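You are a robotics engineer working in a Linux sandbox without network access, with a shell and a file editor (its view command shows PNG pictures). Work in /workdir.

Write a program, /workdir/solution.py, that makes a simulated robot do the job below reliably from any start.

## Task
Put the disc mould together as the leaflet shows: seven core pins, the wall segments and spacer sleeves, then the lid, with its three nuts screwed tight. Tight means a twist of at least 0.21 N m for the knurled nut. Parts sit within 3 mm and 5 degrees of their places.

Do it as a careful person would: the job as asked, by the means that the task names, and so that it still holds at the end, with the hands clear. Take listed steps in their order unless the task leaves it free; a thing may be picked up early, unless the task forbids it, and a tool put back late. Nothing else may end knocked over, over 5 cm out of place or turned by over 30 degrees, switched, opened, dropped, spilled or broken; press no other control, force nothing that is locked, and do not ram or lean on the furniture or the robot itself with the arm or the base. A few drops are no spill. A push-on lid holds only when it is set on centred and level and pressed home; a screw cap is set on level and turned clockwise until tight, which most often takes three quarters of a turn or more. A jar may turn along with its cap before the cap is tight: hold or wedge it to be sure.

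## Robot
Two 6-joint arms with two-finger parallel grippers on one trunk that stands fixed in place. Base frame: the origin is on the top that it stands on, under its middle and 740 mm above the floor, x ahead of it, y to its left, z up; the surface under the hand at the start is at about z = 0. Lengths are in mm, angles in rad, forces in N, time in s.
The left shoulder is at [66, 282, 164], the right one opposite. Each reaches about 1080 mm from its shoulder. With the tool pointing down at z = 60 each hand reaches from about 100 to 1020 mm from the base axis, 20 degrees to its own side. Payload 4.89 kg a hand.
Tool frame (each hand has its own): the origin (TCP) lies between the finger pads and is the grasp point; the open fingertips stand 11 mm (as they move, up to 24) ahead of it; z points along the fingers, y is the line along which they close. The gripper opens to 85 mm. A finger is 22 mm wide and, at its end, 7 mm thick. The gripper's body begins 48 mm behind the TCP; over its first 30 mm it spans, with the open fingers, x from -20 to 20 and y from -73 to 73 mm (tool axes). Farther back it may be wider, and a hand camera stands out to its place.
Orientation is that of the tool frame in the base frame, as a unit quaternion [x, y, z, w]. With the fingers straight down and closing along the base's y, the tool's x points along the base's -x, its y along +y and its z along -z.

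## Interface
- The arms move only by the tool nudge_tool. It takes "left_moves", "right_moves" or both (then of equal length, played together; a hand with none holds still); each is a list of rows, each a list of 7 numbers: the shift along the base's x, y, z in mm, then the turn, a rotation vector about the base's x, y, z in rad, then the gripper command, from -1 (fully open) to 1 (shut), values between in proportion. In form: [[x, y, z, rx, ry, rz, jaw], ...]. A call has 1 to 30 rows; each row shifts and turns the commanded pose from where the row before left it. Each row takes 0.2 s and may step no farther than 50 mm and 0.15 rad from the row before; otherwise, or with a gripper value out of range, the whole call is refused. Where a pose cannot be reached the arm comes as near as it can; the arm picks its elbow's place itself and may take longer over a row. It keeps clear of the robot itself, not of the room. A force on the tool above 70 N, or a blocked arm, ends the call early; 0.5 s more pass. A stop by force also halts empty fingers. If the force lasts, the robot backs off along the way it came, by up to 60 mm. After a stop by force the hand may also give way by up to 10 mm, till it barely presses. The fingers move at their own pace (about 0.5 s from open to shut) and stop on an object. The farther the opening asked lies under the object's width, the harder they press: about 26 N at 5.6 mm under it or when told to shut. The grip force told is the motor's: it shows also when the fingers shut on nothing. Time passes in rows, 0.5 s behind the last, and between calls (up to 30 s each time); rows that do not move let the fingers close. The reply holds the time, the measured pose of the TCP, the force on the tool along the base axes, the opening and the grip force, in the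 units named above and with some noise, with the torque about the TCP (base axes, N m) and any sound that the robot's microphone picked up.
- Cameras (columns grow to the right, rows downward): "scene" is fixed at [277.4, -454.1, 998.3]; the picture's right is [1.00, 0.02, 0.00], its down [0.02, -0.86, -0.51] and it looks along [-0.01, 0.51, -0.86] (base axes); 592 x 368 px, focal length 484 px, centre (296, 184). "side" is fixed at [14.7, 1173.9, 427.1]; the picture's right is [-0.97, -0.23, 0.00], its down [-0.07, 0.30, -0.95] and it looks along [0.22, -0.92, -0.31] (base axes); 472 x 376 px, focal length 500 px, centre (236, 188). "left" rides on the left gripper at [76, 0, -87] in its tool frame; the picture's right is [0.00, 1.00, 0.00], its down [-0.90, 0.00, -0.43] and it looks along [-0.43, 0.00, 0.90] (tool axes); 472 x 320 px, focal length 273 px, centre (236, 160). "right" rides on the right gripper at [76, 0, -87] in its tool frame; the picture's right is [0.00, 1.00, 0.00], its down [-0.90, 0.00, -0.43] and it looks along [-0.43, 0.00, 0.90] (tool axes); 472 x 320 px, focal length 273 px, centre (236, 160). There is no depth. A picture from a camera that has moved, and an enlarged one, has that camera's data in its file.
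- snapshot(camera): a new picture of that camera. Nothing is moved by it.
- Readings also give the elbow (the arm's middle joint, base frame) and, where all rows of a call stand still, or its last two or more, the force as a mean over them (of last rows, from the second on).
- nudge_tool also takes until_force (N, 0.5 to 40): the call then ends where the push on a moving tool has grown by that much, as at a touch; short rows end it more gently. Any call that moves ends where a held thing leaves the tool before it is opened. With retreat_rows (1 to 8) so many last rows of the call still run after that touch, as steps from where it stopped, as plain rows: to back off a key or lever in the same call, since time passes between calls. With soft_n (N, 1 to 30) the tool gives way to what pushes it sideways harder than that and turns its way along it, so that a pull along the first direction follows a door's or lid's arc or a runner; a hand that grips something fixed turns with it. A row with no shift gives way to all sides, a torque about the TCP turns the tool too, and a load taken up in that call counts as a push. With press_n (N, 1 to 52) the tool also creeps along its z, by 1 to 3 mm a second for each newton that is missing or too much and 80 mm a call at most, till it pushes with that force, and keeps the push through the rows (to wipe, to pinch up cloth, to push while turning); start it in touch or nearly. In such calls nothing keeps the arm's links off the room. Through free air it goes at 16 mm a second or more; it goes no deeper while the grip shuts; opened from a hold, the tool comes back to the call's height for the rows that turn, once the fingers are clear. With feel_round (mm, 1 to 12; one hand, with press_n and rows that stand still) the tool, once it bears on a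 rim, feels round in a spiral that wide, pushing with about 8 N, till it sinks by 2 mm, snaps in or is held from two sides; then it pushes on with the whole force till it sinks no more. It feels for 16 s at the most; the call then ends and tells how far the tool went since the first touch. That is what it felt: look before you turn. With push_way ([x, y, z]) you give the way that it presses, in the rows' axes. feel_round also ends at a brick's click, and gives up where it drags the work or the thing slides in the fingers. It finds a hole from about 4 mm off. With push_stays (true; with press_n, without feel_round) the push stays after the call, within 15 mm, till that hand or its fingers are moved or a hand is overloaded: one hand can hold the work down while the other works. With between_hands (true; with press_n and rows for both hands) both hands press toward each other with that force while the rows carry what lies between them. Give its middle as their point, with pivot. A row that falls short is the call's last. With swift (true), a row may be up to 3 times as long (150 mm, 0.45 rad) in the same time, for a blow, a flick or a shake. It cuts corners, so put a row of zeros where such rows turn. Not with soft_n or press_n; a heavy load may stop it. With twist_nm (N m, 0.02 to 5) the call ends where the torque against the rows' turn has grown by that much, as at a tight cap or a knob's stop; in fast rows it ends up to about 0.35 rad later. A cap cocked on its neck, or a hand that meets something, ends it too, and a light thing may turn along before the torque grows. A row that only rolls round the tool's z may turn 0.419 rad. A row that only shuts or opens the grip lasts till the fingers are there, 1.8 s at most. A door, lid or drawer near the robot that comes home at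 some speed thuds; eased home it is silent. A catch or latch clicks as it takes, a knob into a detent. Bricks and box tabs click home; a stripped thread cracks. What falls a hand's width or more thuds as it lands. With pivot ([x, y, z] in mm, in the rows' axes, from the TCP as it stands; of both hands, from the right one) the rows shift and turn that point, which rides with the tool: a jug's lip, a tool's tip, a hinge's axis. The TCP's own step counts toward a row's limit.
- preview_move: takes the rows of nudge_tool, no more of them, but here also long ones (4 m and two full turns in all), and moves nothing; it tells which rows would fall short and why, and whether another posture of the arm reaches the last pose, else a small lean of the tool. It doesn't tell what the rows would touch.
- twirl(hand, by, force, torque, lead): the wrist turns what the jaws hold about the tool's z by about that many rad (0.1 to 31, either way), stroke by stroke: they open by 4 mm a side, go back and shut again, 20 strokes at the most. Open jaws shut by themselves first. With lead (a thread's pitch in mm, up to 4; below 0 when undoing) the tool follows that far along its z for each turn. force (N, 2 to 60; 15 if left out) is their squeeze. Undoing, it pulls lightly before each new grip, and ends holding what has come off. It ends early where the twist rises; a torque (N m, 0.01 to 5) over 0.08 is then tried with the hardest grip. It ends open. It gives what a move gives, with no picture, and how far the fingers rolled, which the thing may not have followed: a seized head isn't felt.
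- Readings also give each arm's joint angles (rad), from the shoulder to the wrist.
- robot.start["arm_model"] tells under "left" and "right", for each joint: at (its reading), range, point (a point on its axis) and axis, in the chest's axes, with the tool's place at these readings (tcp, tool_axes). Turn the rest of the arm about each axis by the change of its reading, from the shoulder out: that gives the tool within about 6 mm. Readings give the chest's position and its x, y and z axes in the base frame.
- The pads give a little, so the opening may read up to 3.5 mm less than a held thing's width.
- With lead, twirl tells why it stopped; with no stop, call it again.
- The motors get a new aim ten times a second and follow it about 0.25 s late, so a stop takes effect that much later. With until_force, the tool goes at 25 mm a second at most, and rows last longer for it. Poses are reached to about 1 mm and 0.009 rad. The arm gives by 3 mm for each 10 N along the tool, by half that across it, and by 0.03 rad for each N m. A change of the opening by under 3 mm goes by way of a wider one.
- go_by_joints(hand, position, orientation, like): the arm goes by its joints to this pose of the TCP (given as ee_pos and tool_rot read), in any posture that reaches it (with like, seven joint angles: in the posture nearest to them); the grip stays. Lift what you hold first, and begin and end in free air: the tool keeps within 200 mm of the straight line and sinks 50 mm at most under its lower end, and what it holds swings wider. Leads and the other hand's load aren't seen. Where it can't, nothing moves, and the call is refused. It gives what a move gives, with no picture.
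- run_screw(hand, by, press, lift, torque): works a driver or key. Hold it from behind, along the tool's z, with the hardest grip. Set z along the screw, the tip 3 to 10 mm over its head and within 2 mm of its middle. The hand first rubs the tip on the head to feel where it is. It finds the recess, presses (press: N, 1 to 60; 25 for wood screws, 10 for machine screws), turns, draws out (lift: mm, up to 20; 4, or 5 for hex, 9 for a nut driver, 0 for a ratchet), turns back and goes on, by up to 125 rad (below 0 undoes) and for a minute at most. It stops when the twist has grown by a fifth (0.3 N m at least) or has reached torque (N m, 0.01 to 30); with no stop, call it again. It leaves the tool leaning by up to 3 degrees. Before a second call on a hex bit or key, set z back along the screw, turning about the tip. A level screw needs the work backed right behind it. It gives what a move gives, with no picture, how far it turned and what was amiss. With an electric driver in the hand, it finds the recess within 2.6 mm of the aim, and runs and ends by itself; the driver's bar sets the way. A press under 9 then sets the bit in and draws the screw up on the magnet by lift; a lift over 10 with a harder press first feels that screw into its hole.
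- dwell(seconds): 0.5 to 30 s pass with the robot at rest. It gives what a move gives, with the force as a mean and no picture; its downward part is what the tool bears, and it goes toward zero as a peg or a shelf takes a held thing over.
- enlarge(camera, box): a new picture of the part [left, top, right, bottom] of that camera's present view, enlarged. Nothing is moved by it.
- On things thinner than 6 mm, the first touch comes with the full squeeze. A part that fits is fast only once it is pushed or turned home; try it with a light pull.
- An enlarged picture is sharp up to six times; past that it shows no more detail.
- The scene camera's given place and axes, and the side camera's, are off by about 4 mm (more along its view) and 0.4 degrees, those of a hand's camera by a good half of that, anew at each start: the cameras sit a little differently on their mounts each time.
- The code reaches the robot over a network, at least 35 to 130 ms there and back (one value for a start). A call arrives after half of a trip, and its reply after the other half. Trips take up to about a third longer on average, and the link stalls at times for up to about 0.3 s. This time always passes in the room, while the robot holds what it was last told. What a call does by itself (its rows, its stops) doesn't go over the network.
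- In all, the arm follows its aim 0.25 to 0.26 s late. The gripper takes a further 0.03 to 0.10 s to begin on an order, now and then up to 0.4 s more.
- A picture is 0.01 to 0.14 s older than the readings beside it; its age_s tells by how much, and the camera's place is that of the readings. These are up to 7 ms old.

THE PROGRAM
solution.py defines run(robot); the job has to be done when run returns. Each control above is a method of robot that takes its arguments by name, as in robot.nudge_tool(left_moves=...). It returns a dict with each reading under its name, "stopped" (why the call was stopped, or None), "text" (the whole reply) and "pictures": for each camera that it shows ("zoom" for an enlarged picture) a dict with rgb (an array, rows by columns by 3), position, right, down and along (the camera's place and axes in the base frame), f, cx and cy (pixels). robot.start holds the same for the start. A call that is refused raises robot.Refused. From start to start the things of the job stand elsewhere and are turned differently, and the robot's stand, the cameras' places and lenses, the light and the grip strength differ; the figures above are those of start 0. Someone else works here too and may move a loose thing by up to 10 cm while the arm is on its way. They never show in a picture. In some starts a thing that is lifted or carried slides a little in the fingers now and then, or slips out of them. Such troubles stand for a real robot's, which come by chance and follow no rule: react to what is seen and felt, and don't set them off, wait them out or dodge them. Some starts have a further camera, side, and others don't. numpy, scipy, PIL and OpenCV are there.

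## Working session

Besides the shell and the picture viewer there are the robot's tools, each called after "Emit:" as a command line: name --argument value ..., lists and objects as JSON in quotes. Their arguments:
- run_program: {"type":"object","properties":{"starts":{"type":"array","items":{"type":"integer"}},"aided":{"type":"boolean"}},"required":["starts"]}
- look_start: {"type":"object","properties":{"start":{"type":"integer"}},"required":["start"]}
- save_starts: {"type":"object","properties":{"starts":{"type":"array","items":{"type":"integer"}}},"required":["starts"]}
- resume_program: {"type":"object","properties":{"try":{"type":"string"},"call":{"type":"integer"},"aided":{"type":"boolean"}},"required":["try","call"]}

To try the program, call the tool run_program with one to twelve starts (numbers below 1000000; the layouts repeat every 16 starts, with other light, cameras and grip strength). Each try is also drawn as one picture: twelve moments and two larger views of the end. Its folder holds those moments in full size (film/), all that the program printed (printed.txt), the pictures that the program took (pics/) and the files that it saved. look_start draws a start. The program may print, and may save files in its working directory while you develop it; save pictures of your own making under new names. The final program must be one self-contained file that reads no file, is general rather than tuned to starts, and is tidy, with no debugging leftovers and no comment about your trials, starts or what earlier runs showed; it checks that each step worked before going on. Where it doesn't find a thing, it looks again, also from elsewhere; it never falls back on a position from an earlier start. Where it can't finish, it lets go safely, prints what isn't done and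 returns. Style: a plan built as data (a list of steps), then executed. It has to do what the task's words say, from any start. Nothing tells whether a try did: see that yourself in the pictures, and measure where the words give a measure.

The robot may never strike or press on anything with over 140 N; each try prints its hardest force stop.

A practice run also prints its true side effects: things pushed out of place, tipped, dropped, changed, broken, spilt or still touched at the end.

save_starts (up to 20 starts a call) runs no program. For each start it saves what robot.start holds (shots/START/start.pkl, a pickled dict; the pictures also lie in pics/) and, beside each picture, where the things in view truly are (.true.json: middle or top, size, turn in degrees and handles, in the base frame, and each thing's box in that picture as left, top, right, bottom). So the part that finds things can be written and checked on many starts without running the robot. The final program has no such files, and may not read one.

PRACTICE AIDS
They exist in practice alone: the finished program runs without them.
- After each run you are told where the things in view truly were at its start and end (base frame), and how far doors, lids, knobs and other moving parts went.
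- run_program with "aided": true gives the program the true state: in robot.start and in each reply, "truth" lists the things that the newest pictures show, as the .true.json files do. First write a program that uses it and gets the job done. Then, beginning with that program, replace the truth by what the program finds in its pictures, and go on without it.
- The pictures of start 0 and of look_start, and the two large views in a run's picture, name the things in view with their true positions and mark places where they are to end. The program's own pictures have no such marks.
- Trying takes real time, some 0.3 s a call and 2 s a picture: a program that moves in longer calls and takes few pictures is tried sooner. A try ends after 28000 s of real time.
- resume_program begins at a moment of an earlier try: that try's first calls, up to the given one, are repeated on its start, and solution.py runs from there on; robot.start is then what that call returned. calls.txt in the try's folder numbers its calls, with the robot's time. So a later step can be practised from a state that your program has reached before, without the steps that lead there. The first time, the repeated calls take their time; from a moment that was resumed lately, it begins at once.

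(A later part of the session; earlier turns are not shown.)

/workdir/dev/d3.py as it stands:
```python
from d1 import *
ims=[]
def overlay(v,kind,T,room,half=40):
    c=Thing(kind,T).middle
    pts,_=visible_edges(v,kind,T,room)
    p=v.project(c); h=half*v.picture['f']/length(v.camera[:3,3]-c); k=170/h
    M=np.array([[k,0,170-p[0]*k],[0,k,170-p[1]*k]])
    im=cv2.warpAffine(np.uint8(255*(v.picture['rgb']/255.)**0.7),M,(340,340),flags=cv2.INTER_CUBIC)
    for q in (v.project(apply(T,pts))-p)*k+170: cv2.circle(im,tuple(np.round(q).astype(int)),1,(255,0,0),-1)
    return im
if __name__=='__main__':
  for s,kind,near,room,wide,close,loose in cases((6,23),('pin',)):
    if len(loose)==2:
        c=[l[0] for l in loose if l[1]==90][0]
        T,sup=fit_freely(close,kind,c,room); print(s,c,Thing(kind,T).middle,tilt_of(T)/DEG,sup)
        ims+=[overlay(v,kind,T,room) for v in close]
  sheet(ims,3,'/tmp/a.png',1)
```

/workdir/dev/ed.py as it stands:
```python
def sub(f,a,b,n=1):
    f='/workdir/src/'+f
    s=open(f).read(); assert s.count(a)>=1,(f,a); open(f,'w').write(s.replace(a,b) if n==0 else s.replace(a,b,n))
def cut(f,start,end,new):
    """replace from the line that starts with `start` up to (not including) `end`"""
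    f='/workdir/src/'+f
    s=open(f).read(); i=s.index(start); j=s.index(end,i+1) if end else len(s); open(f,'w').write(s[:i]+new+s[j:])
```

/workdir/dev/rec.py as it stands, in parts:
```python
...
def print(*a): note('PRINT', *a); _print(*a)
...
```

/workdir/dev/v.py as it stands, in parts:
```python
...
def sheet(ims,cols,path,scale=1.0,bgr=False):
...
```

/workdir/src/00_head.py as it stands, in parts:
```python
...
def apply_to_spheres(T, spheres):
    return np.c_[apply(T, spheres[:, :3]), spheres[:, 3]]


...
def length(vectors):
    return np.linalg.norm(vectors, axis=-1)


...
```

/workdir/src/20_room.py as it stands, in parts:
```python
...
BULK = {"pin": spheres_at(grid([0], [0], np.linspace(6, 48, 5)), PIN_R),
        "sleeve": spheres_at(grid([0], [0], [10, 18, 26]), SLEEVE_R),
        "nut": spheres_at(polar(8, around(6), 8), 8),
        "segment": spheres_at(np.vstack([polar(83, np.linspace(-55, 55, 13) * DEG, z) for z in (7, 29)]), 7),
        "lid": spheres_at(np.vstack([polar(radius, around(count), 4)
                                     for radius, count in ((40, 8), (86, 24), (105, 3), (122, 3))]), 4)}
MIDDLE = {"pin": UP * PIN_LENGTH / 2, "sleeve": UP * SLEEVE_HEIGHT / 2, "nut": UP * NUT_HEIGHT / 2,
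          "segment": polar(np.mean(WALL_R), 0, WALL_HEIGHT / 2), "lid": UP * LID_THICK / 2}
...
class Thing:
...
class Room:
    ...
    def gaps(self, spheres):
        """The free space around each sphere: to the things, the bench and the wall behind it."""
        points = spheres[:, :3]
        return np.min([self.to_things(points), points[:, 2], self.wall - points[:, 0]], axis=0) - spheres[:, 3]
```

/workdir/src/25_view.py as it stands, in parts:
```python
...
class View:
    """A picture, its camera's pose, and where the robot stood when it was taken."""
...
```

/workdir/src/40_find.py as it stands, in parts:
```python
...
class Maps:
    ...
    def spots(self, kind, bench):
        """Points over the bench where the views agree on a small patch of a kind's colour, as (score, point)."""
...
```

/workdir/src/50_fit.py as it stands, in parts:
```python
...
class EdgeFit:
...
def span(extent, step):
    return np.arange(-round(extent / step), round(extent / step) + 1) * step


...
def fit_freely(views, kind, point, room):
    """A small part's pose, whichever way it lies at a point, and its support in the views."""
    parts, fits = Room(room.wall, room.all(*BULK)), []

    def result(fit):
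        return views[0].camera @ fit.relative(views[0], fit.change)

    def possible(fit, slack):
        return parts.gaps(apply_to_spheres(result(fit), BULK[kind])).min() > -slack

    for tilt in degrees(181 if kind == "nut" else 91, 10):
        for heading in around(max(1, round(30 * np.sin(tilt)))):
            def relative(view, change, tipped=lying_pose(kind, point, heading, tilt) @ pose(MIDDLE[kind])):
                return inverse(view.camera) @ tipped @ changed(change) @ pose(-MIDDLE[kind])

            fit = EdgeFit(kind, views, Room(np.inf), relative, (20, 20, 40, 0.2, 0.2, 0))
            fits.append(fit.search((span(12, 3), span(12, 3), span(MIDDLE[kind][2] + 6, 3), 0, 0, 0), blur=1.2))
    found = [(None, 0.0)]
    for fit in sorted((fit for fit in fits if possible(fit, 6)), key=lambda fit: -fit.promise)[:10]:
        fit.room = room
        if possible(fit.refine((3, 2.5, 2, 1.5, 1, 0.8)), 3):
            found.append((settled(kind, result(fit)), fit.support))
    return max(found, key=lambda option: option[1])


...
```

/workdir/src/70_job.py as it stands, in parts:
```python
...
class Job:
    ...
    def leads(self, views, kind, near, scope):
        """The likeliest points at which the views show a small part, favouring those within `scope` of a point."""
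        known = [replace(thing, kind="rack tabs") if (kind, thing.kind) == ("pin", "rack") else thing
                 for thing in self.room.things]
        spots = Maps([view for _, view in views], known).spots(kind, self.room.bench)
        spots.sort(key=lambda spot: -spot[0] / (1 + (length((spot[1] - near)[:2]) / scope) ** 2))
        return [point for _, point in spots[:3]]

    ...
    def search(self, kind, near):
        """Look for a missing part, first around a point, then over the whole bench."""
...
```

Emit:
run_program --starts '[1,2,3,5,7,9,10,12]' --aided true

```text
start 1: the program ran to its end; ended at 1649 s after 939 calls; force stops 0; side effects: none; picture: runs/014_start1/film.png
truly, at the start (base frame, mm): core pin middle [205.0, -236.0, 32.0], turned 90.0 degrees; core pin middle [205.0, -274.0, 32.0], turned 90.0 degrees; core pin middle [205.0, -312.0, 32.0], turned 90.0 degrees; core pin middle [205.0, -350.0, 32.0], turned 90.0 degrees; core pin middle [205.0, -388.0, 32.0], turned 90.0 degrees; core pin middle [205.0, -426.0, 32.0], turned 90.0 degrees; core pin middle [205.0, -464.0, 32.0], turned 90.0 degrees; wall segment middle [-10.0, -184.0, 18.0], turned -60.0 degrees; spacer sleeve middle [263.0, -220.0, 18.0], turned -7.0 degrees; wall segment middle [371.0, -349.0, 18.0], turned 138.0 degrees; spacer sleeve middle [289.0, -523.0, 18.0], turned -176.0 degrees; wall segment middle [557.0, -386.0, 18.0], turned -42.0 degrees; spacer sleeve middle [265.0, -277.0, 18.0], turned -128.0 degrees; mould lid middle [380.0, 172.0, 19.0], turned 87.0 degrees; knurled nut middle [111.0, -65.0, 8.0], turned -23.0 degrees; knurled nut middle [72.0, 141.0, 8.0], turned 75.0 degrees
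truly, at the end (base frame, mm): 
drop pin: a pin was dropped on purpose
drop pin: a pin was dropped on purpose
drop sleeve: a sleeve was not between the fingers
drop sleeve: a sleeve was dropped on purpose
drop nut: a nut was dropped on purpose
drop nut: found no way to take a nut
drop nut: found no way to take a nut
drop nut: found no way to take a nut
drop nut: a nut was dropped on purpose
drop nut: found no way to take a nut
drop nut: found no way to take a nut
drop nut: found no way to take a nut
The mould is together and its nuts are tight.

start 2: the program ran to its end; ended at 1439 s after 832 calls; force stops 0; side effects: none; picture: runs/014_start2/film.png
truly, at the start (base frame, mm): core pin middle [255.0, -86.0, 32.0], turned 90.0 degrees; core pin middle [255.0, -124.0, 32.0], turned 90.0 degrees; core pin middle [255.0, -162.0, 32.0], turned 90.0 degrees; core pin middle [255.0, -200.0, 32.0], turned 90.0 degrees; core pin middle [255.0, -238.0, 32.0], turned 90.0 degrees; core pin middle [255.0, -276.0, 32.0], turned 90.0 degrees; core pin middle [255.0, -314.0, 32.0], turned 90.0 degrees; wall segment middle [121.0, -109.0, 18.0], turned 56.0 degrees; spacer sleeve middle [237.0, -403.0, 18.0], turned 46.0 degrees; wall segment middle [382.0, -390.0, 18.0], turned -11.0 degrees; spacer sleeve middle [644.0, -287.0, 18.0], turned 143.0 degrees; wall segment middle [366.0, -205.0, 18.0], turned -60.0 degrees; spacer sleeve middle [310.0, -55.0, 18.0], turned 33.0 degrees; mould lid middle [460.0, 481.0, 19.0], turned 51.0 degrees; knurled nut middle [195.0, 39.0, 8.0], turned -68.0 degrees; knurled nut middle [385.0, 291.0, 8.0], turned -72.0 degrees
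truly, at the end (base frame, mm): core pin middle [413.0, 119.0, 31.0], turned 40.0 degrees; core pin middle [380.0, 100.0, 31.0], turned 119.0 degrees; core pin middle [255.0, -162.0, 32.0], turned 90.0 degrees; core pin middle [255.0, -200.0, 32.0], turned 90.0 degrees; core pin middle [255.0, -238.0, 32.0], turned 90.0 degrees; core pin middle [255.0, -276.0, 32.0], turned 90.0 degrees; core pin middle [255.0, -314.0, 32.0], turned 90.0 degrees; wall segment middle [121.0, -109.0, 18.0], turned 56.0 degrees; spacer sleeve middle [237.0, -403.0, 18.0], turned 46.0 degrees; wall segment middle [382.0, -390.0, 18.0], turned -11.0 degrees; spacer sleeve middle [644.0, -287.0, 18.0], turned 143.0 degrees; wall segment middle [366.0, -205.0, 18.0], turned -60.0 degrees; spacer sleeve middle [493.0, 100.0, 32.0], turned -93.0 degrees; mould lid middle [460.0, 481.0, 19.0], turned 51.0 degrees; knurled nut middle [195.0, 39.0, 8.0], turned -68.0 degrees; knurled nut middle [548.0, 315.0, 15.0], turned 9.0 degrees
drop pin: a pin was dropped on purpose
drop pin: a pin was dropped on purpose
drop sleeve: a sleeve was dropped on purpose
drop nut: a nut was dropped on purpose
drop nut: a nut slipped out of the left hand
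drop nut: found no way to take a nut
drop nut: found no way to take a nut
drop nut: a nut was dropped on purpose
drop nut: a nut is not where it was seen
drop nut: found no way to take a nut
drop nut: a nut is not where it was seen
The mould is together and its nuts are tight.

start 3: the program ran to its end; ended at 970 s after 472 calls; force stops 0; side effects: none; picture: runs/014_start3/film.png
truly, at the start (base frame, mm): core pin middle [205.0, -186.0, 32.0], turned 90.0 degrees; core pin middle [205.0, -224.0, 32.0], turned 90.0 degrees; core pin middle [205.0, -262.0, 32.0], turned 90.0 degrees; wall segment middle [24.0, -205.0, 18.0], turned -92.0 degrees; spacer sleeve middle [283.0, -152.0, 18.0], turned -87.0 degrees; wall segment middle [526.0, -498.0, 18.0], turned -48.0 degrees; spacer sleeve middle [285.0, -283.0, 18.0], turned -48.0 degrees; wall segment middle [410.0, -304.0, 18.0], turned 17.0 degrees; spacer sleeve middle [169.0, -318.0, 18.0], turned 103.0 degrees; mould lid middle [265.0, 384.0, 19.0], turned 90.0 degrees; knurled nut middle [156.0, 131.0, 8.0], turned -8.0 degrees; knurled nut middle [302.0, 178.0, 8.0], turned 39.0 degrees; knurled nut middle [83.0, 115.0, 8.0], turned 174.0 degrees; leaflet middle [581.0, -1.0, 133.0], turned -91.0 degrees
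truly, at the end (base frame, mm): core pin middle [501.0, 459.0, 27.0], turned -79.0 degrees; core pin middle [520.0, 341.0, 27.0], turned -92.0 degrees; core pin middle [363.0, 19.0, 31.0], turned 135.0 degrees; core pin middle [205.0, -338.0, 32.0], turned 90.0 degrees; wall segment middle [24.0, -205.0, 18.0], turned -92.0 degrees; spacer sleeve middle [559.0, 520.0, 18.0], turned -158.0 degrees; wall segment middle [526.0, -498.0, 18.0], turned -48.0 degrees; spacer sleeve middle [443.0, 0.0, 32.0], turned -18.0 degrees; wall segment middle [410.0, -304.0, 18.0], turned 17.0 degrees; spacer sleeve middle [169.0, -318.0, 18.0], turned 103.0 degrees; mould lid middle [265.0, 384.0, 19.0], turned 90.0 degrees; knurled nut middle [273.0, 98.0, 72.0], turned -9.0 degrees; knurled nut middle [540.0, -359.0, 8.0], turned -26.0 degrees; knurled nut middle [274.0, -98.0, 72.0], turned 155.0 degrees
drop pin: a pin was dropped on purpose
drop pin: a pin was dropped on purpose
drop sleeve: a sleeve was dropped on purpose
drop nut: a nut was dropped on purpose
drop nut: a nut was dropped on purpose
The mould is together and its nuts are tight.

start 5: the program ran to its end; ended at 795 s after 414 calls; force stops 0; side effects: none; picture: runs/014_start5/film.png
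truly, at the start (base frame, mm): core pin middle [255.0, -186.0, 32.0], turned 90.0 degrees; core pin middle [255.0, -224.0, 32.0], turned 90.0 degrees; core pin middle [255.0, -262.0, 32.0], turned 90.0 degrees; core pin middle [255.0, -300.0, 32.0], turned 90.0 degrees; core pin middle [255.0, -338.0, 32.0], turned 90.0 degrees; core pin middle [255.0, -376.0, 32.0], turned 90.0 degrees; core pin middle [255.0, -414.0, 32.0], turned 90.0 degrees; wall segment middle [363.0, -346.0, 18.0], turned -83.0 degrees; spacer sleeve middle [181.0, -374.0, 18.0], turned -30.0 degrees; wall segment middle [105.0, -175.0, 18.0], turned 63.0 degrees; spacer sleeve middle [452.0, -407.0, 18.0], turned 77.0 degrees; wall segment middle [373.0, -181.0, 18.0], turned 147.0 degrees; spacer sleeve middle [487.0, -145.0, 18.0], turned -124.0 degrees; mould lid middle [301.0, 398.0, 19.0], turned 33.0 degrees; knurled nut middle [156.0, 208.0, 8.0], turned -70.0 degrees; knurled nut middle [336.0, 205.0, 8.0], turned 139.0 degrees
truly, at the end (base frame, mm): core pin middle [560.0, 421.0, 27.0], turned -118.0 degrees; core pin middle [380.0, 0.0, 31.0], turned 105.0 degrees; core pin middle [480.0, 498.0, 27.0], turned -176.0 degrees; core pin middle [413.0, 19.0, 31.0], turned 135.0 degrees; core pin middle [255.0, -338.0, 32.0], turned 90.0 degrees; core pin middle [255.0, -376.0, 32.0], turned 90.0 degrees; core pin middle [255.0, -414.0, 32.0], turned 90.0 degrees; wall segment middle [363.0, -346.0, 18.0], turned -83.0 degrees; spacer sleeve middle [181.0, -374.0, 18.0], turned -30.0 degrees; wall segment middle [105.0, -175.0, 18.0], turned 63.0 degrees; spacer sleeve middle [452.0, -407.0, 18.0], turned 77.0 degrees; wall segment middle [373.0, -181.0, 18.0], turned 147.0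 degrees; spacer sleeve middle [493.0, 0.0, 32.0], turned -140.0 degrees; mould lid middle [357.0, 457.0, 19.0], turned 31.0 degrees; knurled nut middle [156.0, 208.0, 8.0], turned -70.0 degrees; knurled nut middle [323.0, 98.0, 72.0], turned 125.0 degrees
drop pin: a pin was dropped on purpose
drop pin: a pin was dropped on purpose
drop sleeve: a sleeve was dropped on purpose
drop nut: a nut was dropped on purpose
drop nut: a nut was dropped on purpose
The mould is together and its nuts are tight.

start 7: the program ran to its end; ended at 1271 s after 710 calls; force stops 0; side effects: none; picture: runs/014_start7/film.png
truly, at the start (base frame, mm): core pin middle [255.0, -86.0, 32.0], turned 90.0 degrees; core pin middle [255.0, -124.0, 32.0], turned 90.0 degrees; core pin middle [255.0, -162.0, 32.0], turned 90.0 degrees; core pin middle [255.0, -200.0, 32.0], turned 90.0 degrees; core pin middle [255.0, -238.0, 32.0], turned 90.0 degrees; core pin middle [255.0, -276.0, 32.0], turned 90.0 degrees; core pin middle [255.0, -314.0, 32.0], turned 90.0 degrees; wall segment middle [371.0, -377.0, 18.0], turned -37.0 degrees; spacer sleeve middle [320.0, -152.0, 18.0], turned -81.0 degrees; wall segment middle [403.0, -182.0, 18.0], turned -90.0 degrees; spacer sleeve middle [579.0, -188.0, 18.0], turned -35.0 degrees; wall segment middle [486.0, -155.0, 18.0], turned -87.0 degrees; spacer sleeve middle [57.0, -140.0, 18.0], turned -29.0 degrees; mould lid middle [441.0, 469.0, 19.0], turned 164.0 degrees; knurled nut middle [107.0, 183.0, 8.0], turned -125.0 degrees; knurled nut middle [250.0, 208.0, 8.0], turned 153.0 degrees
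truly, at the end (base frame, mm): core pin middle [561.0, -359.0, 27.0], turned 142.0 degrees; core pin middle [380.0, 100.0, 31.0], turned 98.0 degrees; core pin middle [539.0, -282.0, 27.0], turned -173.0 degrees; core pin middle [413.0, 119.0, 31.0], turned 89.0 degrees; core pin middle [255.0, -238.0, 32.0], turned 90.0 degrees; core pin middle [255.0, -276.0, 32.0], turned 90.0 degrees; core pin middle [255.0, -314.0, 32.0], turned 90.0 degrees; wall segment middle [371.0, -377.0, 18.0], turned -37.0 degrees; spacer sleeve middle [492.0, 100.0, 32.0], turned -37.0 degrees; wall segment middle [403.0, -182.0, 18.0], turned -90.0 degrees; spacer sleeve middle [647.0, -203.0, 9.0], turned 92.0 degrees; wall segment middle [486.0, -155.0, 18.0], turned -87.0 degrees; spacer sleeve middle [57.0, -140.0, 18.0], turned -29.0 degrees; mould lid middle [441.0, 469.0, 19.0], turned 164.0 degrees; knurled nut middle [323.0, 2.0, 72.0], turned -152.0 degrees; knurled nut middle [607.0, 405.0, 8.0], turned 19.0 degrees
drop pin: a pin was dropped on purpose
drop pin: a pin was dropped on purpose
drop sleeve: a sleeve was dropped on purpose
drop nut: a nut was dropped on purpose
drop nut: found no way to take a nut
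drop nut: found no way to take a nut
drop nut: found no way to take a nut
drop nut: a nut was dropped on purpose
The mould is together and its nuts are tight.

start 9: the program ran to its end; ended at 1744 s after 800 calls; force stops 0; side effects: none; picture: runs/014_start9/film.png
truly, at the start (base frame, mm): core pin middle [255.0, -386.0, 32.0], turned 90.0 degrees; core pin middle [255.0, -424.0, 32.0], turned 90.0 degrees; core pin middle [255.0, -462.0, 32.0], turned 90.0 degrees; core pin middle [255.0, -500.0, 32.0], turned 90.0 degrees; core pin middle [255.0, -538.0, 32.0], turned 90.0 degrees; core pin middle [255.0, -576.0, 32.0], turned 90.0 degrees; core pin middle [255.0, -614.0, 32.0], turned 90.0 degrees; wall segment middle [214.0, -147.0, 18.0], turned -105.0 degrees; spacer sleeve middle [47.0, -587.0, 18.0], turned 34.0 degrees; wall segment middle [392.0, -456.0, 18.0], turned 87.0 degrees; spacer sleeve middle [468.0, -646.0, 18.0], turned -126.0 degrees; wall segment middle [637.0, -490.0, 18.0], turned 11.0 degrees; spacer sleeve middle [469.0, -536.0, 18.0], turned -139.0 degrees; mould lid middle [409.0, 118.0, 19.0], turned -105.0 degrees; knurled nut middle [184.0, -393.0, 8.0], turned -117.0 degrees; knurled nut middle [214.0, 154.0, 8.0], turned -25.0 degrees
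truly, at the end (base frame, mm): core pin middle [380.0, -200.0, 31.0], turned 98.0 degrees; core pin middle [413.0, -181.0, 31.0], turned -107.0 degrees; core pin middle [255.0, -462.0, 32.0], turned 90.0 degrees; core pin middle [255.0, -500.0, 32.0], turned 90.0 degrees; core pin middle [255.0, -538.0, 32.0], turned 90.0 degrees; core pin middle [255.0, -576.0, 32.0], turned 90.0 degrees; core pin middle [255.0, -614.0, 32.0], turned 90.0 degrees; wall segment middle [214.0, -147.0, 18.0], turned -105.0 degrees; spacer sleeve middle [47.0, -587.0, 18.0], turned 34.0 degrees; wall segment middle [392.0, -456.0, 18.0], turned 87.0 degrees; spacer sleeve middle [493.0, -200.0, 32.0], turned -53.0 degrees; wall segment middle [637.0, -490.0, 18.0], turned 11.0 degrees; spacer sleeve middle [528.0, -451.0, 9.0], turned -149.0 degrees; mould lid middle [408.0, 118.0, 19.0], turned -105.0 degrees; knurled nut middle [109.0, -407.0, 8.0], turned -81.0 degrees; knurled nut middle [324.0, -102.0, 72.0], turned -39.0 degrees
drop pin: a pin was dropped on purpose
drop pin: a pin slipped out of the left hand
drop pin: a pin was dropped on purpose
drop pin: a pin slipped out of the right hand
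drop sleeve: a sleeve was dropped on purpose
drop sleeve: a sleeve slipped out of the right hand
drop sleeve: a sleeve slipped out of the right hand
drop nut: a nut was dropped on purpose
drop nut: a nut was dropped on purpose
drop nut: a nut slipped out of the right hand
The mould is together and its nuts are tight.

start 10: the program ran to its end; ended at 924 s after 484 calls; force stops 0; side effects: none; picture: runs/014_start10/film.png
truly, at the start (base frame, mm): core pin middle [255.0, -186.0, 32.0], turned 90.0 degrees; core pin middle [255.0, -224.0, 32.0], turned 90.0 degrees; core pin middle [255.0, -262.0, 32.0], turned 90.0 degrees; core pin middle [255.0, -300.0, 32.0], turned 90.0 degrees; core pin middle [255.0, -338.0, 32.0], turned 90.0 degrees; core pin middle [255.0, -376.0, 32.0], turned 90.0 degrees; core pin middle [255.0, -414.0, 32.0], turned 90.0 degrees; wall segment middle [361.0, -470.0, 18.0], turned -26.0 degrees; spacer sleeve middle [185.0, -339.0, 18.0], turned -116.0 degrees; wall segment middle [464.0, -211.0, 18.0], turned -72.0 degrees; spacer sleeve middle [195.0, -413.0, 18.0], turned 16.0 degrees; wall segment middle [550.0, -478.0, 18.0], turned 153.0 degrees; spacer sleeve middle [371.0, -261.0, 18.0], turned 93.0 degrees; mould lid middle [382.0, 332.0, 19.0], turned 16.0 degrees; knurled nut middle [113.0, 113.0, 8.0], turned -51.0 degrees; knurled nut middle [65.0, 200.0, 8.0], turned -56.0 degrees
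truly, at the end (base frame, mm): core pin middle [540.0, -339.0, 27.0], turned 155.0 degrees; core pin middle [380.0, 0.0, 31.0], turned 90.0 degrees; core pin middle [413.0, 19.0, 31.0], turned 177.0 degrees; core pin middle [255.0, -300.0, 32.0], turned 90.0 degrees; core pin middle [255.0, -338.0, 32.0], turned 90.0 degrees; core pin middle [255.0, -376.0, 32.0], turned 90.0 degrees; core pin middle [255.0, -414.0, 32.0], turned 90.0 degrees; wall segment middle [361.0, -470.0, 18.0], turned -26.0 degrees; spacer sleeve middle [185.0, -339.0, 18.0], turned -116.0 degrees; wall segment middle [464.0, -211.0, 18.0], turned -72.0 degrees; spacer sleeve middle [195.0, -413.0, 18.0], turned 16.0 degrees; wall segment middle [550.0, -478.0, 18.0], turned 153.0 degrees; spacer sleeve middle [493.0, -1.0, 32.0], turned -21.0 degrees; mould lid middle [382.0, 332.0, 19.0], turned 16.0 degrees; knurled nut middle [560.0, 461.0, 8.0], turned 119.0 degrees; knurled nut middle [324.0, 98.0, 72.0], turned -88.0 degrees
drop pin: a pin was dropped on purpose
drop pin: a pin was dropped on purpose
drop sleeve: a sleeve was dropped on purpose
drop nut: a nut was dropped on purpose
drop nut: a nut was dropped on purpose
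The mould is together and its nuts are tight.

start 12: the program ran to its end; ended at 926 s after 482 calls; force stops 0; side effects: none; picture: runs/014_start12/film.png
truly, at the start (base frame, mm): core pin middle [255.0, -36.0, 32.0], turned 90.0 degrees; core pin middle [255.0, -74.0, 32.0], turned 90.0 degrees; core pin middle [255.0, -112.0, 32.0], turned 90.0 degrees; core pin middle [255.0, -150.0, 32.0], turned 90.0 degrees; core pin middle [255.0, -188.0, 32.0], turned 90.0 degrees; core pin middle [255.0, -226.0, 32.0], turned 90.0 degrees; core pin middle [255.0, -264.0, 32.0], turned 90.0 degrees; wall segment middle [290.0, 11.0, 18.0], turned -2.0 degrees; spacer sleeve middle [570.0, -138.0, 18.0], turned 77.0 degrees; wall segment middle [347.0, -131.0, 18.0], turned -90.0 degrees; spacer sleeve middle [456.0, -53.0, 18.0], turned -54.0 degrees; wall segment middle [385.0, -411.0, 18.0], turned 60.0 degrees; spacer sleeve middle [516.0, -258.0, 18.0], turned 26.0 degrees; mould lid middle [450.0, 533.0, 19.0], turned -20.0 degrees; knurled nut middle [236.0, 270.0, 8.0], turned -47.0 degrees; knurled nut middle [183.0, 176.0, 8.0], turned 160.0 degrees
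truly, at the end (base frame, mm): core pin middle [580.0, -339.0, 27.0], turned 23.0 degrees; core pin middle [380.0, 150.0, 31.0], turned 90.0 degrees; core pin middle [413.0, 169.0, 31.0], turned 128.0 degrees; core pin middle [255.0, -150.0, 32.0], turned 90.0 degrees; core pin middle [255.0, -188.0, 32.0], turned 90.0 degrees; core pin middle [255.0, -226.0, 32.0], turned 90.0 degrees; core pin middle [255.0, -264.0, 32.0], turned 90.0 degrees; wall segment middle [290.0, 11.0, 18.0], turned -2.0 degrees; spacer sleeve middle [570.0, -138.0, 18.0], turned 77.0 degrees; wall segment middle [347.0, -131.0, 18.0], turned -90.0 degrees; spacer sleeve middle [494.0, 150.0, 32.0], turned -100.0 degrees; wall segment middle [385.0, -411.0, 18.0], turned 60.0 degrees; spacer sleeve middle [516.0, -258.0, 18.0], turned 26.0 degrees; mould lid middle [450.0, 533.0, 19.0], turned -20.0 degrees; knurled nut middle [324.0, 52.0, 72.0], turned -52.0 degrees; knurled nut middle [324.0, 248.0, 72.0], turned 180.0 degrees
drop pin: a pin was dropped on purpose
drop pin: a pin was dropped on purpose
drop sleeve: a sleeve was dropped on purpose
drop nut: a nut was dropped on purpose
drop nut: a nut was dropped on purpose
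The mould is together and its nuts are tight.
```

```bash
cd /workdir/runs && grep -h FREE 014_start*/log.txt | python -c "
import sys,re
import numpy as np
rows=[]
for l in sys.stdin:
    m=re.search(r'FREE #\d+ (\w+) (\d) at \[(.*?)\] support ([\d.]+) (?:\[(.*?)\] tilt ([\d.]+) )?(?:truth \[(.*?)\] t(\d+))?',l)
    k,n,p,s,c,t,tc,tt=m.groups(); f=lambda x:np.array(x.replace(',',' ').split(),float)
    seed=np.linalg.norm(f(p)-f(tc)) if tc else 999; err=np.linalg.norm(f(c)-f(tc)) if c and tc else 999
    rows.append((k,err<4,f'{n}v s{float(s):.2f} t{float(t or -1):.0f}/{tt} seed{seed:.0f} e{err:.1f}'))
for k in ('pin','sleeve','nut'):
    for g in (True,False): print(k,g,'; '.join(r[2] for r in rows if r[0]==k and r[1]==g))
"; for s in 1; do echo "--- $s"; grep -vE "creep|identify|camera|grip " 014_start$s/log.txt | awk '/drop nut/{f=1} f' | cut -c1-210 | head -24; done
```

```text
pin True 3v s0.73 t0/0 seed25 e1.1; 3v s0.52 t90/90 seed13 e2.0; 3v s0.42 t90/90 seed2 e0.4; 3v s0.72 t0/0 seed25 e1.0; 3v s0.68 t90/90 seed12 e0.8; 3v s0.62 t90/90 seed12 e0.7; 3v s0.45 t90/90 seed11 e3.3; 3v s0.54 t90/90 seed15 e0.1; 3v s0.76 t90/90 seed9 e0.8; 3v s0.53 t90/90 seed13 e2.2; 3v s0.62 t90/90 seed3 e2.0; 3v s0.74 t90/90 seed11 e0.8; 3v s0.73 t90/90 seed12 e0.7; 3v s0.42 t90/90 seed10 e1.5; 3v s0.77 t0/0 seed22 e1.0; 3v s0.74 t0/0 seed25 e1.0; 3v s0.68 t90/90 seed7 e0.7; 3v s0.60 t90/90 seed8 e1.1
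pin False 3v s0.46 t90/0 seed38 e19.1; 3v s0.31 t90/0 seed37 e30.3; 3v s0.33 t65/0 seed37 e56.2
sleeve True 3v s0.75 t90/90 seed11 e1.1; 3v s0.87 t0/180 seed9 e1.2; 3v s0.78 t90/90 seed16 e1.4; 3v s0.70 t90/90 seed30 e1.3; 3v s0.80 t90/90 seed5 e1.2; 3v s0.71 t90/90 seed15 e1.1; 3v s0.95 t0/0 seed13 e0.6
sleeve False 3v s0.83 t0/None seed999 e999.0; 3v s0.21 t22/None seed999 e999.0; 3v s0.22 t80/None seed999 e999.0; 3v s0.29 t90/None seed999 e999.0; 3v s0.56 t90/None seed999 e999.0; 3v s0.35 t90/180 seed197 e169.8; 3v s0.32 t51/90 seed12 e10.4; 3v s0.33 t52/90 seed57 e35.2; 3v s0.27 t46/90 seed79 e104.9; 3v s0.31 t90/0 seed196 e171.9; 3v s0.24 t60/90 seed14 e11.8; 3v s0.00 t-1/90 seed148 e999.0; 3v s0.15 t58/90 seed70 e88.4; 3v s0.00 t-1/0 seed98 e999.0; 3v s0.33 t58/90 seed13 e9.4; 3v s0.00 t-1/90 seed93 e999.0; 3v s0.23 t58/90 seed92 e90.4; 3v s0.14 t42/90 seed65 e49.0; 3v s0.00 t-1/90 seed138 e999.0; 3v s0.21 t90/90 seed128 e122.5; 3v s0.34 t53/90 seed12 e10.0
nut True 3v s0.77 t180/180 seed5 e0.6; 3v s0.71 t180/180 seed9 e0.7; 3v s0.73 t180/180 seed7 e0.0; 3v s0.76 t180/180 seed9 e0.8; 3v s0.73 t180/180 seed20 e1.4; 3v s0.72 t90/90 seed10 e1.0; 3v s0.65 t90/90 seed7 e0.5; 3v s0.83 t0/0 seed7 e0.8; 3v s0.87 t0/0 seed13 e1.0; 3v s0.80 t180/180 seed7 e1.1; 3v s0.81 t0/0 seed13 e1.2
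nut False 3v s0.73 t180/None seed999 e999.0; 2v s0.66 t180/None seed999 e999.0; 3v s0.28 t77/None seed999 e999.0; 3v s0.78 t180/0 seed290 e293.1; 3v s0.24 t90/0 seed196 e183.8; 3v s0.18 t63/0 seed264 e276.3; 3v s0.26 t80/0 seed148 e132.5; 3v s0.81 t0/0 seed140 e143.3; 3v s0.74 t180/0 seed223 e218.0; 2v s0.08 t60/0 seed76 e69.9; 3v s0.22 t68/0 seed622 e634.8; 3v s0.14 t102/0 seed563 e568.5; 3v s0.76 t0/0 seed437 e437.5
--- 1
 743.2  350 == drop nut
 748.5  353 fit #68 fit_resting nut [179.58 160.83   0.  ] change [-0.42  1.83  0.    0.    0.    0.  ] support 0.75 
 756.6  360 picked nut right lean 0.82 cost 0.39 w 30.2
 760.5  362 DROP nut -56.02 [179.58 160.83   8.  ]
 761.9  363 PRINT drop nut: a nut was dropped on purpose
 778.1  374 LEADS #71 nut 3 near [179.58 160.83   8.  ] [[180.0, 138.0, 15.0], [138.0, 153.0, 75.0], [-81.0, 63.0, 69.0]]
 799.5  384 FREE #74 nut 3 at [180. 138.  15.] support 0.73 [181.16 137.75   8.  ] tilt 180.0 None
 799.5  384 no pick nut [181.16 137.75   8.  ]
 799.5  384 no pick nut [181.16 137.75   8.  ]
 819.0  387 fit #75 fit_resting nut [181.18 137.39  16.  ] change [ 0.02 -0.36  0.   -0.    0.    0.  ] support 0.85 
 826.9  394 picked nut right lean -44.43 cost 2.92 w 30.2
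 840.3  400 let go nut [198.85 318.09  15.1 ] tilt 90.0 lean 44.77
 840.3  400 no pick nut [198.85 318.09  15.1 ]
 840.3  400 no pick nut [198.85 318.09  15.1 ]
 845.8  403 fit #76 fit_resting nut [208.02 314.35  15.1 ] change [ 2.41  0.55  0.    0.    0.   -1.21] support 0.75 
 853.5  410 picked nut right lean 0.13 cost 1.12 w 16.0
 863.2  416 let go nut [198.9  320.61  15.1 ] tilt 90.0 lean -0.24
 863.2  416 no pick nut [198.9  320.61  15.1 ]
 863.2  416 no pick nut [198.9  320.61  15.1 ]
 866.3  419 fit #77 fit_resting nut [205.64 316.46  15.1 ] change [-0.18 -0.13  0.   -0.   -0.    0.21] support 0.83 
 874.0  426 picked nut right lean 0.36 cost 1.12 w 16.0
 884.1  432 let go nut [199.58 318.91  15.1 ] tilt 90.0 lean -0.06
 884.1  432 no pick nut [199.58 318.91  15.1 ]
 884.1  432 no pick nut [199.58 318.91  15.1 ]
```

```bash
cd /workdir/runs && for s in 9; do echo "--- $s"; grep -vE "creep|identify|camera|no pick|lower|measure_in" 014_start$s/log.txt | awk '/drop pin/{f=1} f' | cut -c1-170 | sed -e 's/change \[.*\] support/support/' -e 's/  */ /g' | head -95; done
```

```text
--- 9
 154.8 77 == drop pin
 190.6 85 fit #20 fit_resting pin [ 255.85 -386.07 5. ] support 0.8 truth [255.0, -386.0, 32.0] t0
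 197.1 90 grip 0 11.9
 198.7 92 picked pin left lean -0.17 cost 0.82 w 12.0
 200.0 94 DROP pin -0.17 [ 255.85 -386.07 32. ]
 201.4 95 PRINT drop pin: a pin was dropped on purpose
 240.0 112 LEADS #23 pin 3 near [ 255.85 -386.07 32. ] [[252.0, -387.0, 54.0], [267.0, -411.0, 24.0], [153.0, -282.0, 0.0]]
 271.5 123 FREE #26 pin 3 at [ 252. -387. 54.] support 0.77 [ 255.31 -386.58 31.19] tilt 0.0 truth [255.0, -387.0, 32.0] t0
 306.0 130 fit #27 fit_resting pin [ 255.65 -387.04 4.19] support 0.77 truth [255.0, -387.0, 32.0] t0
 311.9 135 grip 0 11.7
 313.6 137 picked pin left lean 0.09 cost 0.82 w 12.0
 326.0 145 grip 21 21.6
 327.8 146 let go pin [ 381.07 -200.56 31.04] tilt 0.0 lean -0.15
 327.8 147 fit #29 height_over pin [ 380.7 -200.26 2.38] support 0.82 truth [380.0, -200.0, 31.0] t0
 327.8 147 == drop pin
 335.0 150 fit #30 fit_resting pin [ 255.82 -423.93 5. ] support 0.82 truth [255.0, -424.0, 32.0] t0
 341.2 155 grip 0 12.2
 343.3 157 STOP nudge_tool stopped in row 5 (left hand): the held thing left the tool; the commanded pose is now the measured one
 343.3 157 PRINT drop pin: a pin slipped out of the left hand
 383.5 175 LEADS #33 pin 3 near [ 254.8 -423.8 32. ] [[255.0, -423.0, 57.0], [54.0, -504.0, 78.0], [267.0, -369.0, -12.0]]
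 414.1 186 FREE #36 pin 3 at [ 255. -423. 57.] support 0.74 [ 254.68 -423.75 31.35] tilt 0.0 truth [254.0, -424.0, 32.0] t0
 435.3 190 fit #37 fit_resting pin [ 254.34 -423.87 4.35] support 0.88 truth [254.0, -424.0, 32.0] t0
 441.5 195 grip 0 12.1
 443.2 197 picked pin right lean -14.91 cost 1.15 w 12.0
 444.4 199 DROP pin 3.76 [ 254.34 -423.87 31.35]
 445.8 200 PRINT drop pin: a pin was dropped on purpose
 463.4 211 LEADS #40 pin 3 near [ 254.34 -423.87 31.35] [[258.0, -405.0, 27.0], [249.0, -378.0, 75.0], [54.0, -504.0, 78.0]]
 494.7 222 FREE #43 pin 3 at [ 258. -405. 27.] support 0.68 [ 259.49 -397.65 26.3 ] tilt 90.0 truth [259.0, -398.0, 26.0] t90
 512.0 225 fit #44 fit_resting pin [ 256.19 -424.31 26.3 ] support 0.73 truth [259.0, -398.0, 26.0] t90
 518.1 230 grip 0 11.9
 520.3 232 STOP nudge_tool stopped in row 5 (right hand): the held thing left the tool; the commanded pose is now the measured one
 520.3 232 PRINT drop pin: a pin slipped out of the right hand
 543.5 245 LEADS #47 pin 3 near [ 258.5 -392.1 26.3] [[258.0, -408.0, 27.0], [69.0, -501.0, 87.0], [267.0, -435.0, -9.0]]
 574.2 256 FREE #50 pin 3 at [ 258. -408. 27.] support 0.6 [ 259.66 -400.93 25.62] tilt 90.0 truth [260.0, -400.0, 26.0] t90
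 594.5 259 fit #51 fit_resting pin [ 254.82 -427.01 25.62] support 0.75 truth [260.0, -400.0, 26.0] t90
 600.8 264 grip 0 11.5
 602.6 266 picked pin right lean 30.29 cost 3.76 w 12.0
 618.2 272 grip 21 20.3
 620.0 273 let go pin [202.37 40.75 27. ] tilt 0.0 lean -60.36
 624.9 276 fit #52 fit_resting pin [200.7 39.56 0. ] support 0.65 truth [201.0, 40.0, 27.0] t0
 630.9 281 grip 0 11.7
 632.6 283 picked pin right lean -0.04 cost 0.01 w 12.0
 644.2 291 grip 21 21.6
 646.0 292 let go pin [ 413.11 -180.46 31.06] tilt 0.0 lean -0.47
 646.0 293 fit #54 height_over pin [ 412.98 -180.5 3.69] support 0.8 truth [413.0, -181.0, 31.0] t0
 646.0 293 == drop sleeve
 650.5 296 fit #55 fit_resting sleeve [ 469.25 -535.37 0. ] support 0.89 truth [469.0, -536.0, 18.0] t0
 656.4 301 grip 0 18.8
 658.0 303 picked sleeve right lean 0.14 cost 0.01 w 20.0
 660.9 305 DROP sleeve -35.14 [ 469.25 -535.37 18. ]
 662.3 306 PRINT drop sleeve: a sleeve was dropped on purpose
 679.0 317 LEADS #58 sleeve 3 near [ 469.25 -535.37 18. ] [[519.0, -522.0, -6.0], [591.0, -519.0, 12.0], [543.0, -495.0, 72.0]]
 701.9 327 FREE #61 sleeve 3 at [ 519. -522. -6.] support 0.71 [ 516.07 -520.65 10. ] tilt 90.0 truth [516.0, -521.0, 9.0] t90
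 717.2 330 fit #62 fit_resting sleeve [ 528.44 -532.54 10. ] support 0.82 truth [516.0, -521.0, 9.0] t90
 723.9 335 grip 0 18.2
 725.6 337 PRINT drop sleeve: a sleeve slipped out of the right hand
 726.5 339 STOP nudge_tool stopped in row 2 (right hand): the held thing left the tool; the commanded pose is now the measured one
 741.8 348 LEADS #65 sleeve 3 near [ 504.7 -511.8 10. ] [[531.0, -453.0, -3.0], [591.0, -519.0, 6.0], [576.0, -444.0, 87.0]]
 764.5 358 FREE #68 sleeve 3 at [ 531. -453. -3.] support 0.33 [ 527.97 -453.39 18.04] tilt 57.86 truth [528.0, -451.0, 9.0] t90
 792.9 368 FREE #71 sleeve 3 at [ 591. -519. 6.] support 0.0 truth [528.0, -451.0, 9.0] t90
 818.4 378 FREE #74 sleeve 3 at [ 576. -444. 87.] support 0.23 [ 571.81 -425.82 83.96] tilt 58.12 truth [528.0, -451.0, 9.0] t90
 846.2 388 FREE #77 sleeve 3 at [ 504.7 -511.8 10. ] support 0.14 [ 519.88 -495.58 27.7 ] tilt 41.52 truth [528.0, -451.0, 9.0] t90
 956.3 445 LEADS #93 sleeve 16 near [ 504.7 -511.8 10. ] [[531.0, -453.0, -3.0], [402.0, -504.0, -9.0], [405.0, -417.0, 0.0]]
 985.3 457 FREE #96 sleeve 3 at [ 402. -504. -9.] support 0.0 truth [528.0, -451.0, 9.0] t90
1010.3 467 FREE #99 sleeve 3 at [ 405. -417. 0.] support 0.21 [ 408.97 -422.73 14.26] tilt 90.0 truth [528.0, -451.0, 9.0] t90
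1024.8 470 fit #100 fit_resting sleeve [ 468.64 -645.9 0. ] support 0.91 truth [468.0, -646.0, 18.0] t0
1031.4 475 grip 0 19.8
1033.0 477 picked sleeve right lean -0.0 cost 0.01 w 20.0
1036.2 479 STOP nudge_tool stopped in row 10 (right hand): the held thing left the tool; the commanded pose is now the measured one
1036.2 479 PRINT drop sleeve: a sleeve slipped out of the right hand
1052.7 490 LEADS #103 sleeve 3 near [ 535.9 -389.3 18. ] [[534.0, -459.0, 3.0], [507.0, -579.0, 6.0], [549.0, -492.0, 78.0]]
1076.5 500 FREE #106 sleeve 3 at [ 534. -459. 3.] support 0.34 [ 526.12 -450.39 18.85] tilt 52.81 truth [528.0, -451.0, 9.0] t90
1105.0 510 FREE #109 sleeve 3 at [ 507. -579. 6.] support 0.95 [ 503.44 -577.54 18. ] tilt 0.0 truth [503.0, -578.0, 18.0] t0
1119.7 513 fit #110 fit_resting sleeve [ 503.5 -577.66 0. ] support 0.88 truth [503.0, -578.0, 18.0] t0
1125.6 518 grip 0 18.5
1127.2 520 picked sleeve right lean 0.11 cost 0.02 w 20.0
1140.2 528 grip 29 28.9
1142.0 529 let go sleeve [ 492.92 -199.98 31.34] tilt 0.0 lean 0.45
1142.0 530 fit #112 height_over sleeve [ 493.16 -199.95 13.41] support 0.89 truth [493.0, -200.0, 32.0] t0
1142.0 530 == drop nut
1146.5 533 fit #113 fit_resting nut [424.7 -55.15 0. ] support 0.82 truth [214.0, 154.0, 8.0] t0
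1152.6 538 grip 0 30.4
1154.3 540 picked nut right lean 0.34 cost 0.43 w 30.2
1157.6 542 DROP nut -42.61 [424.7 -55.15 8. ]
1159.0 543 PRINT drop nut: a nut was dropped on purpose
1175.2 554 LEADS #116 nut 3 near [424.7 -55.15 8. ] [[399.0, 30.0, 21.0]]
1198.6 564 FREE #119 nut 3 at [399. 30. 21.] support 0.74 [398.5 38.13 14.32] tilt 180.0 truth [214.0, 154.0, 8.0] t0
1233.4 571 fit #120 fit_resting nut [399.13 37.81 22.32] support 0.78 truth [214.0, 154.0, 8.0] t0
1239.6 576 grip 0 30.6
1241.3 578 picked nut left lean 29.95 cost 2.82 w 30.2
1252.7 583 grip 39 39.1
1254.5 584 let go nut [558.39 258.02 15.1 ] tilt 90.0 lean -59.78
1260.7 587 fit #121 fit_resting nut [562.91 266.11 15.1 ] support 0.82 truth [214.0, 154.0, 8.0] t0
1267.2 592 grip 0 30.0
1268.8 594 picked nut left lean 30.11 cost 2.46 w 30.2
```

```bash
cd /workdir/runs && grep -A1 -h PROBE 014_start*/log.txt | grep FREE | cut -c1-150; grep -H "FREE.*sleeve" 014_start{1,7}/log.txt | cut -c1-190
```

```text
1627.1  936 FREE #113 nut 3 at [ 273.4  -147.81   72.5 ] support 0.28 [ 284.38 -154.35   73.58] tilt 77.41 None
 904.2  481 FREE #80 nut 3 at [322.99 -98.47  72.5 ] support 0.24 [327.09 -85.16  57.39] tilt 90.0 truth [324.0, 98.0, 72.0] t0
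 906.2  479 FREE #91 sleeve 3 at [322.31 246.29  32.  ] support 0.35 [349.3  238.84  32.81] tilt 90.0 truth [494.0, 150.0, 32.0] t180
1413.2  829 FREE #108 nut 3 at [322.98   3.01  72.5 ] support 0.26 [311.54   9.04  63.56] tilt 79.6 truth [195.0, 39.0, 8.0] t0
 946.7  468 FREE #85 sleeve 3 at [273.92  98.38  32.  ] support 0.31 [299.18  93.95  26.48] tilt 90.0 truth [443.0, 0.0, 32.0] t0
 775.4  411 FREE #75 pin 3 at [ 255. -300.   30.] support 0.46 [ 268.75 -337.86   18.81] tilt 90.0 truth [255.0, -338.0, 32.0] t0
1248.1  707 FREE #111 pin 3 at [ 255. -201.   30.] support 0.31 [ 267.95 -214.06   18.77] tilt 90.0 truth [255.0, -238.0, 32.0] t0
1717.9  796 FREE #165 pin 3 at [ 348.16 -181.21   31.  ] support 0.33 [ 328.01 -183.95   17.04] tilt 64.51 truth [380.0, -200.0, 31.0] t0
014_start1/log.txt: 508.8  245 FREE #47 sleeve 3 at [ 357. -207.    6.] support 0.83 [ 354.97 -205.24   18.  ] tilt 0.0 None
014_start1/log.txt: 576.7  279 FREE #54 sleeve 3 at [ 369. -213.    0.] support 0.21 [ 369.71 -213.29   20.42] tilt 21.72 None
014_start1/log.txt: 606.1  289 FREE #57 sleeve 3 at [ 342. -174.   60.] support 0.22 [ 348.16 -162.19   66.69] tilt 79.91 None
014_start1/log.txt: 632.0  299 FREE #60 sleeve 3 at [ 360. -339.   15.] support 0.29 [ 350.97 -318.58   32.39] tilt 90.0 None
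014_start1/log.txt: 660.0  309 FREE #63 sleeve 3 at [ 354.93 -205.19   18.  ] support 0.56 [ 368.2 -210.6   10. ] tilt 90.0 None
014_start7/log.txt: 482.6  249 FREE #48 sleeve 3 at [ 654. -201.   -3.] support 0.24 [ 651.62 -209.54   17.68] tilt 59.92 truth [647.0, -203.0, 9.0] t90
014_start7/log.txt: 512.3  259 FREE #51 sleeve 3 at [ 513. -141.   -6.] support 0.0 truth [647.0, -203.0, 9.0] t90
014_start7/log.txt: 539.8  269 FREE #54 sleeve 3 at [ 578.99 -187.09   18.  ] support 0.15 [ 566.48 -182.54   39.14] tilt 58.31 truth [647.0, -203.0, 9.0] t90
014_start7/log.txt: 673.9  336 FREE #73 sleeve 3 at [ 408. -117.   -6.] support 0.0 truth [320.0, -152.0, 18.0] t0
```

```bash
cd /workdir/dev && python - <<'E'
from ed import *
sub('50_fit.py','''        return parts.gaps(apply_to_spheres(result(fit), BULK[kind])).min() > -slack
''','''        """Whether the part is clear of other things; it may stand on a stud or in a hole, or lean in one."""
        part = Thing(kind, result(fit))
        bulk = apply_to_spheres(part.pose, BULK[kind])
        return parts.gaps(bulk).min() > -slack and (not part.fallen or np.sort(room.gaps(bulk))[1] > -slack)
''')
sub('50_fit.py','span(12, 3), span(12, 3), span(MIDDLE[kind][2] + 6, 3)','span(15, 3), span(15, 3), span(MIDDLE[kind][2] + 6, 3)')
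sub('70_job.py','return [point for _, point in spots[:3]]','return [np.maximum(point, (-np.inf, -np.inf, 9)) for _, point in spots[:3]]')
E
cat > d6.py <<'E'
from d3 import *
def frees(pattern):
    for f in sorted(glob.glob(f'/workdir/runs/{pattern}/log.pkl')):
        rec=pickle.load(open(f,'rb'))
        for i,r in enumerate(rec):
            if 'free' in r:
                d=r['free']; tr=[t for q in rec[i-2:i+1] for t in q['truth'] or [] if KIND.get(t['name'])==d['kind']]
                t=min(tr,key=lambda t:length(np.array(t['centre'])-d['point']),default=None)
                yield f.split('/')[-2],i,d,[View(**q['view']) for q in rec[i-d['n']+1:i+1]],Room(r['wall'],[Thing(*t) for t in r['things']]),t
if __name__=='__main__':
    ims=[]
    for run,i,d,views,room,t in frees('014*'):
        if d['kind']=='pin' and 0.4<d['support']<0.53 and t and t['tilt']==90:
            print(run,i,d['support'],Thing('pin',d['found']).middle,t['centre'])
            ims+=[overlay(v,'pin',d['found'],room,34) for v in views]
    sheet(ims[:12],6,'/tmp/a.png',0.75)
E
python d6.py; grep -vE "creep|identify|camera|no pick|lower|measure_in" ../runs/014_start2/log.txt | awk '/drop nut/{f=1} f' | cut -c1-170 | sed -e 's/change \[.*\] support/support/' -e 's/  */ /g' | grep -v "grip" | tail -22
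```

```text
014_start1 36 0.5195889872186921 [ 216.38 -288.94   24.08] [216.0, -289.0, 26.0]
014_start10 26 0.4246978400292419 [ 342.35 -215.03    6.  ] [342.0, -215.0, 6.0]
014_start2 26 0.4537952059794922 [263.53 -82.22  22.94] [263.0, -81.0, 26.0]
014_start7 37 0.4164201318567545 [ 360.16 -191.08    6.  ] [359.0, -192.0, 6.0]
1292.0 745 let go nut [579.33 320.82 15.1 ] tilt 90.0 lean -0.13
1295.4 748 fit #101 fit_resting nut [569.3 327.64 15.1 ] support 0.55 truth [564.0, 318.0, 15.0] t90
1302.8 755 picked nut left lean 0.15 cost 1.02 w 16.0
1312.4 761 let go nut [580.67 319.78 15.1 ] tilt 90.0 lean 0.1
1312.4 761 PRINT drop nut: found no way to take a nut
1318.6 766 fit #102 fit_resting nut [575.42 327.68 15.1 ] support 0.77 truth [577.0, 319.0, 15.0] t90
1326.1 773 picked nut left lean -0.03 cost 1.02 w 16.0
1336.0 779 let go nut [578.57 320.48 15.1 ] tilt 90.0 lean -0.35
1339.7 782 fit #103 fit_resting nut [579.56 329.2 15.1 ] support 0.8 truth [581.0, 320.0, 15.0] t90
1347.3 789 picked nut left lean -0.13 cost 1.02 w 16.0
1356.9 795 let go nut [580.08 320.7 15.1 ] tilt 90.0 lean 0.13
1360.4 798 fit #104 fit_resting nut [579.64 329.21 15.1 ] support 0.79 truth [581.0, 320.0, 15.0] t90
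1367.8 805 picked nut left lean -0.01 cost 1.02 w 16.0
1377.6 811 let go nut [579.61 321.29 15.1 ] tilt 90.0 lean -0.45
1381.9 814 fit #105 fit_resting nut [567.53 326.97 15.1 ] support 0.27 truth [548.0, 315.0, 15.0] t90
1381.9 814 PRINT drop nut: a nut is not where it was seen
1381.9 814 == take the hands clear
1392.8 819 == probe
1392.8 819 PROBE nut
1413.2 829 FREE #108 nut 3 at [322.98 3.01 72.5 ] support 0.26 [311.54 9.04 63.56] tilt 79.6 truth [195.0, 39.0, 8.0] t0
1413.2 829 == take the hands clear
1438.9 832 PRINT The mould is together and its nuts are tight.
```

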